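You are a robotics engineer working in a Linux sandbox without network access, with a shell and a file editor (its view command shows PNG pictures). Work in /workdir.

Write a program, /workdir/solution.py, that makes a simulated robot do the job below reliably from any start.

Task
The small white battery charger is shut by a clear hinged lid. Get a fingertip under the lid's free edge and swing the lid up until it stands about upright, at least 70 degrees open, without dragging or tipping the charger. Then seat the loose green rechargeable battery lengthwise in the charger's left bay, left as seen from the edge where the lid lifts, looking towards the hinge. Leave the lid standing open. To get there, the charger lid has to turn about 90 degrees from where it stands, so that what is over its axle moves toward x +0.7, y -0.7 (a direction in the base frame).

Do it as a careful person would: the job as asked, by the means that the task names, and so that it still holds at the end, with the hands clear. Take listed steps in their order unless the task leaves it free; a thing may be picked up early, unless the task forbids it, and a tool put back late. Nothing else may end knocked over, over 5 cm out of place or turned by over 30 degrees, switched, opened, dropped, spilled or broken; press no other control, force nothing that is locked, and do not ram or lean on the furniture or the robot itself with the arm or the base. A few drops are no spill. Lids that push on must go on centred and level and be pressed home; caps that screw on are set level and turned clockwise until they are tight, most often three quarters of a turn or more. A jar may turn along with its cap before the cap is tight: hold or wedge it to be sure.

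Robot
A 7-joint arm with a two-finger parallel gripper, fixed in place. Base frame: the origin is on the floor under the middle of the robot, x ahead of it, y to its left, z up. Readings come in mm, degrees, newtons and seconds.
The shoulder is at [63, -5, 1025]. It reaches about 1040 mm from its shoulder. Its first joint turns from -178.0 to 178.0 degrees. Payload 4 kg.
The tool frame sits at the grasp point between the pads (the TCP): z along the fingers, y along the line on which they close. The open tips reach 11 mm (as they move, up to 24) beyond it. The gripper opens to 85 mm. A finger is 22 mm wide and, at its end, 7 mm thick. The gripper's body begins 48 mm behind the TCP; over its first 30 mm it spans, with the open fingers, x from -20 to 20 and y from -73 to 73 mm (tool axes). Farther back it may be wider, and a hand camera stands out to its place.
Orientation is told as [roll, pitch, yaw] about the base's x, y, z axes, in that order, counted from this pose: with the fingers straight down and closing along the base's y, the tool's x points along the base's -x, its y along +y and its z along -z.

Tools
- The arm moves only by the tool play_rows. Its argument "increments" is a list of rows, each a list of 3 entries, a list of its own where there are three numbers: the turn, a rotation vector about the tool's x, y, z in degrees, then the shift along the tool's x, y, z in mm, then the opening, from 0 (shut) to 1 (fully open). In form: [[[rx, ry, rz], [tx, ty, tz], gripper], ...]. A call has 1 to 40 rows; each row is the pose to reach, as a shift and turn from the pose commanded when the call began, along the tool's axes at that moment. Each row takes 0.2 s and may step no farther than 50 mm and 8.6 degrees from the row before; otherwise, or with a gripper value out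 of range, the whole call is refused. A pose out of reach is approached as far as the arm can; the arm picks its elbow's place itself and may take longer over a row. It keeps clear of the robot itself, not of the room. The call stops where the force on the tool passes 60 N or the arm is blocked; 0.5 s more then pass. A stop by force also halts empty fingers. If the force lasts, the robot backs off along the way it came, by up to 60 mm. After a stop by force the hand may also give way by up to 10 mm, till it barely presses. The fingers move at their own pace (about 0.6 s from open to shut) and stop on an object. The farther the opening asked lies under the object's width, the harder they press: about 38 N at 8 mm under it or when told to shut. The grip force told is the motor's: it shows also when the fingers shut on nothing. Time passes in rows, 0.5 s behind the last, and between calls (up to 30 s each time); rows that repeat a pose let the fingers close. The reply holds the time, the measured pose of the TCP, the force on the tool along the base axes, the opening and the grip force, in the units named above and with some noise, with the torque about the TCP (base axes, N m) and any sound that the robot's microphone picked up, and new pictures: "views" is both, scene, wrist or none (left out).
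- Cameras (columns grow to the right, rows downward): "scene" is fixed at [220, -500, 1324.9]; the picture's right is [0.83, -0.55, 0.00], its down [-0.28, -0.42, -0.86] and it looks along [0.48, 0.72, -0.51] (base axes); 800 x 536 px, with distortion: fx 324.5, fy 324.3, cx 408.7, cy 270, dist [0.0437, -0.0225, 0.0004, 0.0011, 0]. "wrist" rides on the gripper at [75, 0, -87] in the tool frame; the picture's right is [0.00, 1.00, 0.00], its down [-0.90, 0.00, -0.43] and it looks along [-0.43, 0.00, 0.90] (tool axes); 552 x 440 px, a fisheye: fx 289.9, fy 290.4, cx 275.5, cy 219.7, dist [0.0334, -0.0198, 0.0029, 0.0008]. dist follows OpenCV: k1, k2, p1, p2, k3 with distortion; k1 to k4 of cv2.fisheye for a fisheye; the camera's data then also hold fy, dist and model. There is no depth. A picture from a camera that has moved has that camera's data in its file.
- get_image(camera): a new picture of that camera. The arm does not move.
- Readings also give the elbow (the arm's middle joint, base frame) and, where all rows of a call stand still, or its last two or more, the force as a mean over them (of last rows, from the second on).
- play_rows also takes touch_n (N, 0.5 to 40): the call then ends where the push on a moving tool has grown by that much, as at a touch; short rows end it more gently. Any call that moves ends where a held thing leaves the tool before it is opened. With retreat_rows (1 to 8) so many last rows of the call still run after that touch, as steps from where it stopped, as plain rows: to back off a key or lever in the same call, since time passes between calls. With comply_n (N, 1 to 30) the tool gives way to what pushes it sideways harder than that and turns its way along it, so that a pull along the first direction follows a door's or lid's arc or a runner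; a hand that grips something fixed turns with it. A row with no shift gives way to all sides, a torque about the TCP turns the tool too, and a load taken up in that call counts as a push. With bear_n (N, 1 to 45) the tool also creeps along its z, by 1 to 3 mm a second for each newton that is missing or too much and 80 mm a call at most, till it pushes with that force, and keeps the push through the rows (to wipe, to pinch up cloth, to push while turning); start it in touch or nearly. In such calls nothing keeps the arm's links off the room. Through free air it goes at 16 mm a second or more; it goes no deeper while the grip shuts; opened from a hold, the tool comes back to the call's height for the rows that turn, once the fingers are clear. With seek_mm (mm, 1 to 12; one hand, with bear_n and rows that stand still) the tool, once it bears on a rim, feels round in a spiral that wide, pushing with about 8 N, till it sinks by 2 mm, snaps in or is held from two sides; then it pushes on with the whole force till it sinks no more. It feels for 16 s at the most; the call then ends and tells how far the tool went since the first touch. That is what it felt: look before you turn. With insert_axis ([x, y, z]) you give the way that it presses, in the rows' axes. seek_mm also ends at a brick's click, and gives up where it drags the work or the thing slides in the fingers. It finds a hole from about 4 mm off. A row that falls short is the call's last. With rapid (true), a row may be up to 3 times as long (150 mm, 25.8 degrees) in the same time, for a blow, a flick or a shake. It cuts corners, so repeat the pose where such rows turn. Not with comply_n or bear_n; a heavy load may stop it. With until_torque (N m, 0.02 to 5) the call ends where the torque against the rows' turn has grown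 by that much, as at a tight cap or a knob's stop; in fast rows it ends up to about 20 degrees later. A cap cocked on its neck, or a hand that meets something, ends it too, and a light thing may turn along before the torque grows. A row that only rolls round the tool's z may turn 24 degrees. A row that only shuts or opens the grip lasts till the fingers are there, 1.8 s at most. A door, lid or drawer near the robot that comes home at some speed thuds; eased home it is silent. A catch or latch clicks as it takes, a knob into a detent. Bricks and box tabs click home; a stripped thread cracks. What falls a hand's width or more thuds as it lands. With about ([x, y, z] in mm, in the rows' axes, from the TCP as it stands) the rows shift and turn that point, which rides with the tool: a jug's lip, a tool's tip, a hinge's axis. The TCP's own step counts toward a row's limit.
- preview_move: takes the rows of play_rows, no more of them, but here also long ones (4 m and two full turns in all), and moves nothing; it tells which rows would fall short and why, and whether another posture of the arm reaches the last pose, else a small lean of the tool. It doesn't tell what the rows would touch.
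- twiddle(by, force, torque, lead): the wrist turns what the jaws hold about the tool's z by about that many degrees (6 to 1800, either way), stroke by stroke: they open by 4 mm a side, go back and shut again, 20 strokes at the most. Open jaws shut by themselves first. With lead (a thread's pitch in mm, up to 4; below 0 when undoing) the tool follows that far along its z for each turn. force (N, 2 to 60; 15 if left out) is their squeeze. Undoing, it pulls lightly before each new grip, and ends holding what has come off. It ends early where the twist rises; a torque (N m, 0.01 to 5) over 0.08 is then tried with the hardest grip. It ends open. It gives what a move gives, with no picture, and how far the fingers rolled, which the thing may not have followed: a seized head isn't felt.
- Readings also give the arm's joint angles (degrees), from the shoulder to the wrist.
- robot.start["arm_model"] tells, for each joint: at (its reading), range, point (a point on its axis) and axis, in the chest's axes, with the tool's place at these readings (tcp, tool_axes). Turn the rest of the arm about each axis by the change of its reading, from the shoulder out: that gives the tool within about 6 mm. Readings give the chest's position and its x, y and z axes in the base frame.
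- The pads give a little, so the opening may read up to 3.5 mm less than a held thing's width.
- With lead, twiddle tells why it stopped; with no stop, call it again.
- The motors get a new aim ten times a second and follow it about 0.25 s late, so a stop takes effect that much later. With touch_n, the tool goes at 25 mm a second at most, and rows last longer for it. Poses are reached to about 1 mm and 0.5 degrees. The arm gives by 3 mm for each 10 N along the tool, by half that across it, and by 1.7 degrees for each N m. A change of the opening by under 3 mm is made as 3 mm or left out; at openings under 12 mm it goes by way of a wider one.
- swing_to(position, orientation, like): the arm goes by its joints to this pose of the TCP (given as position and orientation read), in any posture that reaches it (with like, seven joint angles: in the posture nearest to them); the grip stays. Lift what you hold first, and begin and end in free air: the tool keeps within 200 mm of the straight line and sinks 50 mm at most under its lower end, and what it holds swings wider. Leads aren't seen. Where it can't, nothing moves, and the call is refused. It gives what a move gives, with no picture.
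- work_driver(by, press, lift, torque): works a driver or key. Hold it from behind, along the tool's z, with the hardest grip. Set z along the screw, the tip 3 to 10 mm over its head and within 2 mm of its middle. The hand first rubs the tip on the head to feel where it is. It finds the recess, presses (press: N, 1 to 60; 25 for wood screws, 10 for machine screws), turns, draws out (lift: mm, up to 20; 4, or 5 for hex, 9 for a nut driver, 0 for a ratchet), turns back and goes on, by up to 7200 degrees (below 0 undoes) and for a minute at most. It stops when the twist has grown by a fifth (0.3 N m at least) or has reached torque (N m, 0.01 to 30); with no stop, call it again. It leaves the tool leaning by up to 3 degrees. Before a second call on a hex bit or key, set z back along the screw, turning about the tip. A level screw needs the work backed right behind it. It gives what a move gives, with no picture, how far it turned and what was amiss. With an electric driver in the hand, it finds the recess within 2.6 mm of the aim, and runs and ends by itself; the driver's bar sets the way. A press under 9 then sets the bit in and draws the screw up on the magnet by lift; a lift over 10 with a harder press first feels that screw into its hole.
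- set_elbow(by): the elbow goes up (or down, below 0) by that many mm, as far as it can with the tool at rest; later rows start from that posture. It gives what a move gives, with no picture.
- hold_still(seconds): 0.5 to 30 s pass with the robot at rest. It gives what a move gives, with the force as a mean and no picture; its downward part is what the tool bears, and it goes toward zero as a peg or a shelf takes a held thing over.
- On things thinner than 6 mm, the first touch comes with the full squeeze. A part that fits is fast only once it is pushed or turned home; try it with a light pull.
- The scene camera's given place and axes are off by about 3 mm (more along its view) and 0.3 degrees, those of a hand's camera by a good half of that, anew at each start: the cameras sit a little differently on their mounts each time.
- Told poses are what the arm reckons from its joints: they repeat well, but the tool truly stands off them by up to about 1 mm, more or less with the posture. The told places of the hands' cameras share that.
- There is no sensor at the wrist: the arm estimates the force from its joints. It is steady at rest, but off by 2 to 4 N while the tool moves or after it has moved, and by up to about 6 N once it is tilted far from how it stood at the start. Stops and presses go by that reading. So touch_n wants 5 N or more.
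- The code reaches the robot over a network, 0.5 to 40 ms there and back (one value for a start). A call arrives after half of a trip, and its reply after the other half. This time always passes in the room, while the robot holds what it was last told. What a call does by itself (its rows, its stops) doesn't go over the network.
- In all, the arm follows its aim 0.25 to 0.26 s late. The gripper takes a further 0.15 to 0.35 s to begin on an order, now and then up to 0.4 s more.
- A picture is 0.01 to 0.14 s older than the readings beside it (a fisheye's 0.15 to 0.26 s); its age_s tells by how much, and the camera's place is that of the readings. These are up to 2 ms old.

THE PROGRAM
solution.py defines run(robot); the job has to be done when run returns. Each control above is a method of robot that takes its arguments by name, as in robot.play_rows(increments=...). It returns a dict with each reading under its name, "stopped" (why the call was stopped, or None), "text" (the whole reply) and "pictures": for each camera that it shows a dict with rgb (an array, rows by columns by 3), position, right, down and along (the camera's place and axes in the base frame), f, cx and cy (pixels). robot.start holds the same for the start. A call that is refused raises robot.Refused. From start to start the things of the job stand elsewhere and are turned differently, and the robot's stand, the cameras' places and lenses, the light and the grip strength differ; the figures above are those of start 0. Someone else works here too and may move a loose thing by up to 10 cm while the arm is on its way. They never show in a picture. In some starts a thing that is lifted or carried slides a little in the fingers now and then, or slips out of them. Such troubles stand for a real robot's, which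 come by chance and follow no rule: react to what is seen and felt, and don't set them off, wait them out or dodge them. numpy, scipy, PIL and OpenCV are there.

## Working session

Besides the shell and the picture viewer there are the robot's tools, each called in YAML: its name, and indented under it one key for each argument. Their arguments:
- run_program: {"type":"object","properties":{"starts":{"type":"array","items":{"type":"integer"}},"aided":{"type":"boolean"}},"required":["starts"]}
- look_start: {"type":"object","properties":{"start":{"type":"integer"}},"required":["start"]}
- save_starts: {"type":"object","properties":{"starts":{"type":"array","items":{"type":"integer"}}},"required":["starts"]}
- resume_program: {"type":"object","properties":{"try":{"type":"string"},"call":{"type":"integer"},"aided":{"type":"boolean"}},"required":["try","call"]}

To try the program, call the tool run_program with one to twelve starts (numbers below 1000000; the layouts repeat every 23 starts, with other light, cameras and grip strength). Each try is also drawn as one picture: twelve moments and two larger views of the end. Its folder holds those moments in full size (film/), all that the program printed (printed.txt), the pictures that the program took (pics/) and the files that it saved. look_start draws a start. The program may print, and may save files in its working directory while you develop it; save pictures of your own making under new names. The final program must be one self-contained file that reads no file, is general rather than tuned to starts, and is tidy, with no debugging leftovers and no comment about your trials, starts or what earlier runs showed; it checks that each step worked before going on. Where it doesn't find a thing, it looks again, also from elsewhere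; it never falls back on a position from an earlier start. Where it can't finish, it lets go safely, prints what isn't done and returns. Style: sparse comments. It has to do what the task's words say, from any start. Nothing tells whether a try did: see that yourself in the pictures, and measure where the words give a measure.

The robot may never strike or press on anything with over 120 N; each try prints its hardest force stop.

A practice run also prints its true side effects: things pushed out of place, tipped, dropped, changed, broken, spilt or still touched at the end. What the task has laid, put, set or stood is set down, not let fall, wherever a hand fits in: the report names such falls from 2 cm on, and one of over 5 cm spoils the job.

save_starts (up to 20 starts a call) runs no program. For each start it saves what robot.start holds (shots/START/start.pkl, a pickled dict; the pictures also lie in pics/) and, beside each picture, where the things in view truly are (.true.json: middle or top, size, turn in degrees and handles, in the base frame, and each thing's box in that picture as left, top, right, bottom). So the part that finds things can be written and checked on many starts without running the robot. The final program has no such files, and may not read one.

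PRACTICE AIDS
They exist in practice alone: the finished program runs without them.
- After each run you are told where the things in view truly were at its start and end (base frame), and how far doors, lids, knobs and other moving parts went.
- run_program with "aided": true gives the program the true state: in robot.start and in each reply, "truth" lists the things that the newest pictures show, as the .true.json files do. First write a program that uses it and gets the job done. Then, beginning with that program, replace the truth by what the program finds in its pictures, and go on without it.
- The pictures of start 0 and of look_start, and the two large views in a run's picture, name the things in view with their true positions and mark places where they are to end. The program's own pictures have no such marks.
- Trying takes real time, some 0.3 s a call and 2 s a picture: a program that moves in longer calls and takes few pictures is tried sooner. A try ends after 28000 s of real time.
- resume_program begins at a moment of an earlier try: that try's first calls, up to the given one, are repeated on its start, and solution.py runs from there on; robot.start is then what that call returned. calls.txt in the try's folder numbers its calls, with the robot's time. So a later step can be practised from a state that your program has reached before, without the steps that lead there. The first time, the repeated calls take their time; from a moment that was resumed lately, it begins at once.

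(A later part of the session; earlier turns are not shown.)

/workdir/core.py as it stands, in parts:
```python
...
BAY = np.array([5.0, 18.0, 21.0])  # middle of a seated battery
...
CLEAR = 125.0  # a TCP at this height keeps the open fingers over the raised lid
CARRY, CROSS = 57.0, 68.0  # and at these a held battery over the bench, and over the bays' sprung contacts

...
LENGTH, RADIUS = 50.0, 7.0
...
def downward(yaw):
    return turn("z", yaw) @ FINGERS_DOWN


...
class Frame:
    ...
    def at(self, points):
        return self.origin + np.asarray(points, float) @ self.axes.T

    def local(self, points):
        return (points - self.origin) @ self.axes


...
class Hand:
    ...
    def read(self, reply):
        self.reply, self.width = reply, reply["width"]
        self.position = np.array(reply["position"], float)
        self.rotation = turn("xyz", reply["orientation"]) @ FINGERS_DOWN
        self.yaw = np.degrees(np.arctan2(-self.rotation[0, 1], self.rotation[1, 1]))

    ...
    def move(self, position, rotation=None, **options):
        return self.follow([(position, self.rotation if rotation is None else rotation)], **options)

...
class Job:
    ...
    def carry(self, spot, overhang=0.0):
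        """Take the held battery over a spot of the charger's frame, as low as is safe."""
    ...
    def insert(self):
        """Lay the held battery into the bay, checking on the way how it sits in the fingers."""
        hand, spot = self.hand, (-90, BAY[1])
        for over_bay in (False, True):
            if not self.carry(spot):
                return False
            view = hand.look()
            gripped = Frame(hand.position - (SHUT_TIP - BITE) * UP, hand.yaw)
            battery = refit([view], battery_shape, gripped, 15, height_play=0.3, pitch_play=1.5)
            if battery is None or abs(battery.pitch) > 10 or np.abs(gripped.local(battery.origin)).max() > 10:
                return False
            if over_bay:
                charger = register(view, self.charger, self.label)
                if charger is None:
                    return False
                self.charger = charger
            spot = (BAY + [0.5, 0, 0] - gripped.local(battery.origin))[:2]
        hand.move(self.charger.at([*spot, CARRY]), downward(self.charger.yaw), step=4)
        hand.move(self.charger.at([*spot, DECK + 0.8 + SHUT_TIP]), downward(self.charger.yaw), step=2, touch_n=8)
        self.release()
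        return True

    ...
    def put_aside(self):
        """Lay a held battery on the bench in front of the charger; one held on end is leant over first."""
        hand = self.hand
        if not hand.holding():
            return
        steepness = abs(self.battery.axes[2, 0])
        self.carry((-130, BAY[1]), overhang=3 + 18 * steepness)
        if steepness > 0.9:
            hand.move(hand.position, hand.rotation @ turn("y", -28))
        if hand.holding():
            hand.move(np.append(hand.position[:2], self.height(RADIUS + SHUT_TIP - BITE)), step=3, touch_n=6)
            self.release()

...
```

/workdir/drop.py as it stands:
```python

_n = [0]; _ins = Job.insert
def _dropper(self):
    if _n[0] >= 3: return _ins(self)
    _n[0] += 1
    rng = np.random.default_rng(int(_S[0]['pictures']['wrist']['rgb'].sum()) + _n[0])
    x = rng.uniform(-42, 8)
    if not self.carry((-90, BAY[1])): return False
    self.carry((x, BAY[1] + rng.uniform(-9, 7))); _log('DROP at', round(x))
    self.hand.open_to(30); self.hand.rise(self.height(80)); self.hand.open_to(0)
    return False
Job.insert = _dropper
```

```bash
cd /workdir && python3 - <<'E'
s=open('core.py').read()
s=s.replace("CARRY, CROSS = 57.0, 68.0","CARRY, CROSS = 57.0, 62.0")
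old='''        hand, spot = self.hand, (-90, BAY[1])
        for over_bay in (False, True):
            if not self.carry(spot):
                return False
'''
new='''        hand, spot, overhang = self.hand, (-90, BAY[1]), 0.0
        for over_bay in (False, True):
            if not self.carry(spot, overhang):
                return False
'''
assert old in s; s=s.replace(old,new)
old='''            spot = (BAY + [0.5, 0, 0] - gripped.local(battery.origin))[:2]
        hand.move(self.charger.at([*spot, CARRY]), downward(self.charger.yaw), step=4)
'''
new='''            spot = (BAY + [0.5, 0, 0] - gripped.local(battery.origin))[:2]
            overhang = LENGTH / 2 * abs(battery.axes[2, 0])
        hand.move(self.charger.at([*spot, CARRY + overhang]), downward(self.charger.yaw), step=4)
'''
assert old in s; s=s.replace(old,new)
old="self.carry((-130, BAY[1]), overhang=3 + 18 * steepness)"
assert old in s
open('core.py','w').write(s)
E
sed -n 340,397p core.py; grep -n CROSS core.py
```

```text
        for there, rotation in poses:
            spin = Rotation.from_matrix(facing.T @ rotation)
            count = int(max(np.linalg.norm(there - here) / step, np.degrees(spin.magnitude()) / 7.5)) + 1
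            for share in np.arange(1, count + 1) / count:
                rows.append((here + share * (there - here), facing @ (spin ** share).as_matrix()))
            here, facing = there, rotation
        rows += rows[-1:] * 3
        for first in range(0, len(rows), 40):
            increments = [[Rotation.from_matrix(self.rotation.T @ rotation).as_rotvec(degrees=True).tolist(),
                           ((there - self.position) @ self.rotation).tolist(), self.opening / STROKE]
                          for there, rotation in rows[first:first + 40]]
            if max(np.linalg.norm(increments[0][0]) / 8.5, np.linalg.norm(increments[0][1]) / 49) > 1:
                return False
            self.read(self.robot.play_rows(increments=increments, views="none", **options))
            if self.reply["stopped"]:
                return False
        askew = np.degrees(Rotation.from_matrix(self.rotation.T @ facing).magnitude())
        return np.linalg.norm(self.position - here) < 4 and askew < 3

    def move(self, position, rotation=None, **options):
        return self.follow([(position, self.rotation if rotation is None else rotation)], **options)

    def rise(self, height):
        if self.position[2] < height:
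            self.move(np.append(self.position[:2], height))

    def travel(self, position, yaw):
        """Go there with the fingers down, turning the way that keeps the last joint in its range."""
        def bearing(point):
            x, y, _ = point - self.shoulder
            return np.degrees(np.arctan2(y, x))

        joint = self.reply["joint angles"][6]
        joint += wrap(180 + self.yaw - bearing(self.position) - joint)
        swing = wrap(180 + yaw - bearing(position)) - joint + bearing(position) - bearing(self.position)
        shares = np.linspace(0, 1, int(abs(swing) / 60) + 2)[1:]
        way = self.position + np.outer(shares, position - self.position)
        return self.follow([(point, self.lean(point) @ downward(self.yaw + share * swing))
                            for point, share in zip(way, shares)])

    def wait(self, rows, views="none"):
        still = [[0, 0, 0], [0, 0, 0], self.opening / STROKE]
        self.read(self.robot.play_rows(increments=[still] * rows, views=views))

    def open_to(self, opening):
        if opening != self.opening:
            self.opening = opening
            self.wait(5)

    def holding(self):
        return self.opening == 0 and self.width > 6

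    def look(self):
        self.wait(2, "wrist")
        picture = self.reply["pictures"]["wrist"]
        axes = self.camera_axes(picture)
        return View(picture, axes, self.position + self.mount @ axes)

26:CARRY, CROSS = 57.0, 62.0  # and at these a held battery over the bench, and over the bays' sprung contacts
558:        rotation = self.hand.lean(middle + CROSS * UP) @ downward(self.battery.yaw + grasp.twist)
639:        above = (CROSS if crossing else CARRY) + overhang
```

```bash
cd /workdir && cp core.py core_v7.py && cat core.py devtail.py drop.py > solution.py && python3 -c "import solution"
```

```text
(no output)
```

run_program:
  starts: [215,217,218,219,220,221]
  aided: true

```text
start 215: the program ran to its end; ended at 424 s after 238 calls; force stops 0; side effects: none; picture: runs/029_start215/film.png
truly, at the start (base frame, mm): charger lid middle [650.0, -162.0, 772.0], turned to -0.0 degrees (shut 0.0, open 105.0); rechargeable battery middle [512.0, 50.0, 747.0], turned -111.0 degrees; first charger bay top [663.0, -150.0, 754.0], turned -135.0 degrees
truly, at the end (base frame, mm): charger lid middle [680.0, -192.0, 808.0], turned to 97.0 degrees (shut 0.0, open 105.0); rechargeable battery middle [665.0, -151.0, 761.0], turned -45.0 degrees; first charger bay top [665.0, -151.0, 754.0], turned -135.0 degrees; battery charger middle [648.0, -160.0, 754.0], turned -135.0 degrees; charger cord middle [659.0, -281.0, 793.0]; soldering iron middle [806.0, -226.0, 776.0], turned -45.0 degrees; long socket rail switch middle [570.0, -273.0, 784.0], turned to 12.0 degrees (shut -12.0, open 12.0); charger plug middle [624.0, -327.0, 791.0], turned -135.0 degrees; iron cord middle [819.0, -147.0, 748.0]; alkaline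 battery middle [779.0, -6.0, 751.0], turned -45.0 degrees; iron rest middle [807.0, -227.0, 761.0], turned -135.0 degrees; alkaline battery middle [802.0, 9.0, 751.0], turned -45.0 degrees; fan rotor middle [796.0, -345.0, 820.0], turned to -0.0 degrees (shut 0.0, open 360.0); fan switch middle [763.0, -319.0, 755.0], turned to -12.0 degrees (shut -12.0, open 12.0); fume fan middle [796.0, -349.0, 805.0], turned -170.0 degrees; blue battery tray middle [817.0, 32.0, 751.0], turned -135.0 degrees
truly, parts that move: charger lid turns from 0 (shut) to 105 (open) degrees: -0 at the start, -0 to 97 on the way, 97 at the end; long socket rail switch turns from -12 (shut) to 12 (open) degrees: 12 at the start, 12 to 12 on the way, 12 at the end; test wheel turns from 0 (shut) to 360 (open) degrees: -0 at the start, -0 to -0 on the way, -0 at the end; fan switch turns from -12 (shut) to 12 (open) degrees: -12 at the start, -12 to -12 on the way, -12 at the end; fan rotor turns from 0 (shut) to 360 (open) degrees: -0 at the start, -0 to -0 on the way, -0 at the end; sprung charger contact slides from 0 (shut) to 3 (open) mm: -0 at the start, -0 to 1.2 on the way, -0 at the end
Done: the battery is seated and the lid stands 98 degrees open.

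start 217: the program ran to its end; ended at 344 s after 164 calls; force stops 0; side effects: none; picture: runs/029_start217/film.png
truly, at the start (base frame, mm): charger lid middle [721.0, -91.0, 772.0], turned to -0.0 degrees (shut 0.0, open 105.0); rechargeable battery middle [681.0, 94.0, 747.0], turned 37.0 degrees; first charger bay top [734.0, -79.0, 754.0], turned -135.0 degrees; long socket rail switch middle [641.0, -203.0, 784.0], turned to 12.0 degrees (shut -12.0, open 12.0); charger plug middle [694.0, -256.0, 791.0], turned -135.0 degrees; charger cord middle [729.0, -210.0, 793.0]; fan plug middle [759.0, -321.0, 791.0], turned -135.0 degrees; fan cord middle [809.0, -321.0, 811.0]; battery charger middle [718.0, -88.0, 754.0], turned -135.0 degrees
truly, at the end (base frame, mm): charger lid middle [750.0, -122.0, 808.0], turned to 95.9 degrees (shut 0.0, open 105.0); rechargeable battery middle [734.0, -81.0, 761.0], turned -45.0 degrees; first charger bay top [735.0, -80.0, 754.0], turned -135.0 degrees; battery charger middle [719.0, -89.0, 754.0], turned -135.0 degrees; charger cord middle [729.0, -211.0, 793.0]; soldering iron middle [877.0, -155.0, 776.0], turned -45.0 degrees; long socket rail switch middle [641.0, -203.0, 784.0], turned to 12.0 degrees (shut -12.0, open 12.0); charger plug middle [694.0, -256.0, 791.0], turned -135.0 degrees; iron cord middle [890.0, -76.0, 748.0]; alkaline battery middle [849.0, 65.0, 751.0], turned -45.0 degrees; iron rest middle [878.0, -156.0, 761.0], turned -135.0 degrees; alkaline battery middle [873.0, 79.0, 751.0], turned -45.0 degrees; fan rotor middle [867.0, -275.0, 820.0], turned to -0.0 degrees (shut 0.0, open 360.0); fan switch middle [833.0, -248.0, 755.0], turned to -12.0 degrees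 (shut -12.0, open 12.0); fume fan middle [867.0, -278.0, 805.0], turned -170.0 degrees; fan plug middle [759.0, -321.0, 791.0], turned -135.0 degrees
truly, parts that move: charger lid turns from 0 (shut) to 105 (open) degrees: -0 at the start, -0 to 95.9 on the way, 95.9 at the end; long socket rail switch turns from -12 (shut) to 12 (open) degrees: 12 at the start, 12 to 12 on the way, 12 at the end; fan switch turns from -12 (shut) to 12 (open) degrees: -12 at the start, -12 to -12 on the way, -12 at the end; fan rotor turns from 0 (shut) to 360 (open) degrees: -0 at the start, -0 to -0 on the way, -0 at the end; sprung charger contact slides from 0 (shut) to 3 (open) mm: -0 at the start, -0 to 1.1 on the way, -0 at the end; test wheel turns from 0 (shut) to 360 (open) degrees: -0 at the start, -0 to -0 on the way, -0 at the end; tester plunger slides from 0 (shut) to 8 (open) mm: -0 at the start, -0 to -0 on the way, -0 at the end
The battery was not picked up; looking for it again.
The battery slipped out of the fingers.
The battery slipped out of the fingers.
The battery slipped out of the fingers.
Done: the battery is seated and the lid stands 96 degrees open.

start 218: the program ran to its end; ended at 391 s after 213 calls; force stops 0; side effects: none; picture: runs/029_start218/film.png
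truly, at the start (base frame, mm): charger lid middle [685.0, -56.0, 772.0], turned to -0.0 degrees (shut 0.0, open 105.0); rechargeable battery middle [694.0, 141.0, 747.0], turned -120.0 degrees; first charger bay top [699.0, -44.0, 754.0], turned -135.0 degrees
truly, at the end (base frame, mm): charger lid middle [715.0, -85.0, 808.0], turned to 96.6 degrees (shut 0.0, open 105.0); rechargeable battery middle [699.0, -44.0, 761.0], turned -45.0 degrees; first charger bay top [699.0, -44.0, 754.0], turned -135.0 degrees; battery charger middle [683.0, -53.0, 754.0], turned -135.0 degrees; charger cord middle [694.0, -174.0, 793.0]; soldering iron middle [841.0, -120.0, 776.0], turned -45.0 degrees; long socket rail switch middle [606.0, -167.0, 784.0], turned to 12.0 degrees (shut -12.0, open 12.0); charger plug middle [659.0, -220.0, 791.0], turned -135.0 degrees; iron cord middle [854.0, -41.0, 748.0]; alkaline battery middle [814.0, 100.0, 751.0], turned -45.0 degrees; iron rest middle [843.0, -121.0, 761.0], turned -135.0 degrees; alkaline battery middle [837.0, 115.0, 751.0], turned -45.0 degrees; fan rotor middle [831.0, -239.0, 820.0], turned to -0.0 degrees (shut 0.0, open 360.0); fan switch middle [798.0, -213.0, 755.0], turned to -12.0 degrees (shut -12.0, open 12.0); blue battery tray middle [852.0, 138.0, 751.0], turned -135.0 degrees; fume fan middle [832.0, -243.0, 805.0], turned -170.0 degrees
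truly, parts that move: charger lid turns from 0 (shut) to 105 (open) degrees: -0 at the start, -0 to 96.6 on the way, 96.6 at the end; long socket rail switch turns from -12 (shut) to 12 (open) degrees: 12 at the start, 12 to 12 on the way, 12 at the end; fan rotor turns from 0 (shut) to 360 (open) degrees: -0 at the start, -0 to -0 on the way, -0 at the end; fan switch turns from -12 (shut) to 12 (open) degrees: -12 at the start, -12 to -12 on the way, -12 at the end; sprung charger contact slides from 0 (shut) to 3 (open) mm: -0 at the start, -0 to 0.7 on the way, -0 at the end; test wheel turns from 0 (shut) to 360 (open) degrees: -0 at the start, -0 to -0 on the way, -0 at the end; tester plunger slides from 0 (shut) to 8 (open) mm: -0 at the start, -0 to -0 on the way, -0 at the end
The battery slipped out of the fingers.
The battery slipped out of the fingers.
The battery slipped out of the fingers.
Done: the battery is seated and the lid stands 97 degrees open.

start 219: the program ran to its end; ended at 413 s after 228 calls; force stops 0; side effects: none; picture: runs/029_start219/film.png
truly, at the start (base frame, mm): charger lid middle [685.0, -127.0, 772.0], turned to -0.0 degrees (shut 0.0, open 105.0); rechargeable battery middle [577.0, 103.0, 747.0], turned -33.0 degrees; first charger bay top [699.0, -114.0, 754.0], turned -135.0 degrees; battery charger middle [682.0, -124.0, 754.0], turned -135.0 degrees
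truly, at the end (base frame, mm): charger lid middle [715.0, -156.0, 808.0], turned to 96.4 degrees (shut 0.0, open 105.0); rechargeable battery middle [699.0, -116.0, 761.0], turned -45.0 degrees; first charger bay top [700.0, -115.0, 754.0], turned -135.0 degrees; battery charger middle [683.0, -124.0, 754.0], turned -135.0 degrees; charger cord middle [694.0, -245.0, 793.0]; soldering iron middle [841.0, -190.0, 776.0], turned -45.0 degrees; long socket rail switch middle [606.0, -238.0, 784.0], turned to 12.0 degrees (shut -12.0, open 12.0); charger plug middle [659.0, -291.0, 791.0], turned -135.0 degrees; iron cord middle [854.0, -112.0, 748.0]; alkaline battery middle [814.0, 29.0, 751.0], turned -45.0 degrees; iron rest middle [843.0, -192.0, 761.0], turned -135.0 degrees; alkaline battery middle [837.0, 44.0, 751.0], turned -45.0 degrees; fan rotor middle [831.0, -310.0, 820.0], turned to -0.0 degrees (shut 0.0, open 360.0); fan switch middle [798.0, -283.0, 755.0], turned to -12.0 degrees (shut -12.0, open 12.0); fume fan middle [832.0, -314.0, 805.0], turned -170.0 degrees; blue battery tray middle [852.0, 67.0, 751.0], turned -135.0 degrees
truly, parts that move: charger lid turns from 0 (shut) to 105 (open) degrees: -0 at the start, -0 to 96.4 on the way, 96.4 at the end; long socket rail switch turns from -12 (shut) to 12 (open) degrees: 12 at the start, 12 to 12 on the way, 12 at the end; fan switch turns from -12 (shut) to 12 (open) degrees: -12 at the start, -12 to -12 on the way, -12 at the end; fan rotor turns from 0 (shut) to 360 (open) degrees: -0 at the start, -0 to -0 on the way, -0 at the end; test wheel turns from 0 (shut) to 360 (open) degrees: -0 at the start, -0 to -0 on the way, -0 at the end; sprung charger contact slides from 0 (shut) to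 3 (open) mm: -0 at the start, -0 to 1.2 on the way, -0 at the end
The battery was not picked up; looking for it again.
Done: the battery is seated and the lid stands 97 degrees open.

start 220: the program ran to its end; ended at 396 s after 212 calls; force stops 0; side effects: none; picture: runs/029_start220/film.png
truly, at the start (base frame, mm): charger lid middle [650.0, -91.0, 772.0], turned to -0.0 degrees (shut 0.0, open 105.0); rechargeable battery middle [558.0, 159.0, 747.0], turned -104.0 degrees; first charger bay top [663.0, -79.0, 754.0], turned -135.0 degrees; battery charger middle [647.0, -88.0, 754.0], turned -135.0 degrees; long socket rail switch middle [570.0, -203.0, 784.0], turned to 12.0 degrees (shut -12.0, open 12.0); charger cord middle [658.0, -210.0, 793.0]; charger plug middle [624.0, -256.0, 791.0], turned -135.0 degrees; alkaline battery middle [779.0, 65.0, 751.0], turned -45.0 degrees; alkaline battery middle [802.0, 79.0, 751.0], turned -45.0 degrees; soldering iron middle [806.0, -155.0, 776.0], turned -45.0 degrees; blue battery tray middle [817.0, 103.0, 751.0], turned -135.0 degrees
truly, at the end (base frame, mm): charger lid middle [680.0, -121.0, 808.0], turned to 96.8 degrees (shut 0.0, open 105.0); rechargeable battery middle [664.0, -80.0, 761.0], turned -45.0 degrees; first charger bay top [664.0, -80.0, 754.0], turned -135.0 degrees; battery charger middle [648.0, -89.0, 754.0], turned -135.0 degrees; charger cord middle [659.0, -210.0, 793.0]; soldering iron middle [806.0, -155.0, 776.0], turned -45.0 degrees; long socket rail switch middle [570.0, -203.0, 784.0], turned to 12.0 degrees (shut -12.0, open 12.0); charger plug middle [624.0, -256.0, 791.0], turned -135.0 degrees; iron cord middle [819.0, -76.0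, 748.0]; alkaline battery middle [779.0, 65.0, 751.0], turned -45.0 degrees; iron rest middle [807.0, -156.0, 761.0], turned -135.0 degrees; alkaline battery middle [802.0, 79.0, 751.0], turned -45.0 degrees; fan rotor middle [796.0, -275.0, 820.0], turned to -0.0 degrees (shut 0.0, open 360.0); fan switch middle [763.0, -248.0, 755.0], turned to -12.0 degrees (shut -12.0, open 12.0); fume fan middle [796.0, -278.0, 805.0], turned -170.0 degrees; blue battery tray middle [817.0, 103.0, 751.0], turned -135.0 degrees
truly, parts that move: charger lid turns from 0 (shut) to 105 (open) degrees: -0 at the start, -0 to 96.8 on the way, 96.8 at the end; long socket rail switch turns from -12 (shut) to 12 (open) degrees: 12 at the start, 12 to 12 on the way, 12 at the end; fan rotor turns from 0 (shut) to 360 (open) degrees: -0 at the start, -0 to -0 on the way, -0 at the end; fan switch turns from -12 (shut) to 12 (open) degrees: -12 at the start, -12 to -12 on the way, -12 at the end; sprung charger contact slides from 0 (shut) to 3 (open) mm: -0 at the start, -0 to 1.2 on the way, -0 at the end; test wheel turns from 0 (shut) to 360 (open) degrees: -0 at the start, -0 to -0 on the way, -0 at the end; tester plunger slides from 0 (shut) to 8 (open) mm: -0 at the start, -0 to -0 on the way, -0 at the end
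The battery slipped out of the fingers.
The battery slipped out of the fingers.
The battery slipped out of the fingers.
Done: the battery is seated and the lid stands 96 degrees open.

start 221: the program ran to its end; ended at 462 s after 241 calls; force stops 0; side effects: none; picture: runs/029_start221/film.png
truly, at the start (base frame, mm): charger lid middle [685.0, -56.0, 772.0], turned to -0.0 degrees (shut 0.0, open 105.0); rechargeable battery middle [612.0, 230.0, 747.0], turned -111.0 degrees; first charger bay top [699.0, -44.0, 754.0], turned -135.0 degrees; long socket rail switch middle [606.0, -167.0, 784.0], turned to 12.0 degrees (shut -12.0, open 12.0); charger plug middle [659.0, -220.0, 791.0], turned -135.0 degrees; fan plug middle [724.0, -286.0, 791.0], turned -135.0 degrees; charger cord middle [694.0, -174.0, 793.0]; fan cord middle [774.0, -286.0, 811.0]; station plug middle [789.0, -351.0, 791.0], turned -135.0 degrees
truly, at the end (base frame, mm): charger lid middle [715.0, -86.0, 808.0], turned to 96.5 degrees (shut 0.0, open 105.0); rechargeable battery middle [699.0, -45.0, 761.0], turned -45.0 degrees; first charger bay top [700.0, -45.0, 754.0], turned -135.0 degrees; battery charger middle [683.0, -54.0, 754.0], turned -135.0 degrees; charger cord middle [694.0, -175.0, 793.0]; soldering iron middle [841.0, -120.0, 776.0], turned -45.0 degrees; long socket rail switch middle [606.0, -167.0, 784.0], turned to 12.0 degrees (shut -12.0, open 12.0); charger plug middle [659.0, -220.0, 791.0], turned -135.0 degrees; iron cord middle [854.0, -41.0, 748.0]; alkaline battery middle [814.0, 100.0, 751.0], turned -45.0 degrees; iron rest middle [843.0, -121.0, 761.0], turned -135.0 degrees; alkaline battery middle [837.0,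 115.0, 751.0], turned -45.0 degrees; fan rotor middle [831.0, -239.0, 820.0], turned to -0.0 degrees (shut 0.0, open 360.0); fan switch middle [798.0, -213.0, 755.0], turned to -12.0 degrees (shut -12.0, open 12.0); fume fan middle [832.0, -243.0, 805.0], turned -170.0 degrees; blue battery tray middle [852.0, 138.0, 751.0], turned -135.0 degrees
truly, parts that move: charger lid turns from 0 (shut) to 105 (open) degrees: -0 at the start, -0 to 96.5 on the way, 96.5 at the end; long socket rail switch turns from -12 (shut) to 12 (open) degrees: 12 at the start, 12 to 12 on the way, 12 at the end; fan rotor turns from 0 (shut) to 360 (open) degrees: -0 at the start, -0 to -0 on the way, -0 at the end; fan switch turns from -12 (shut) to 12 (open) degrees: -12 at the start, -12 to -12 on the way, -12 at the end; sprung charger contact slides from 0 (shut) to 3 (open) mm: -0 at the start, -0 to 0.6 on the way, -0 at the end; test wheel turns from 0 (shut) to 360 (open) degrees: -0 at the start, -0 to -0 on the way, -0 at the end; tester plunger slides from 0 (shut) to 8 (open) mm: -0 at the start, -0 to -0 on the way, -0 at the end
Done: the battery is seated and the lid stands 96 degrees open.
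```

```bash
cd /workdir && cp core.py solution.py && awk 'length>120' solution.py | wc -l && python3 -m pyflakes solution.py 2>&1 | head; grep -n "truth\|open(" solution.py
```

```text
0
python3.13: No module named pyflakes
```

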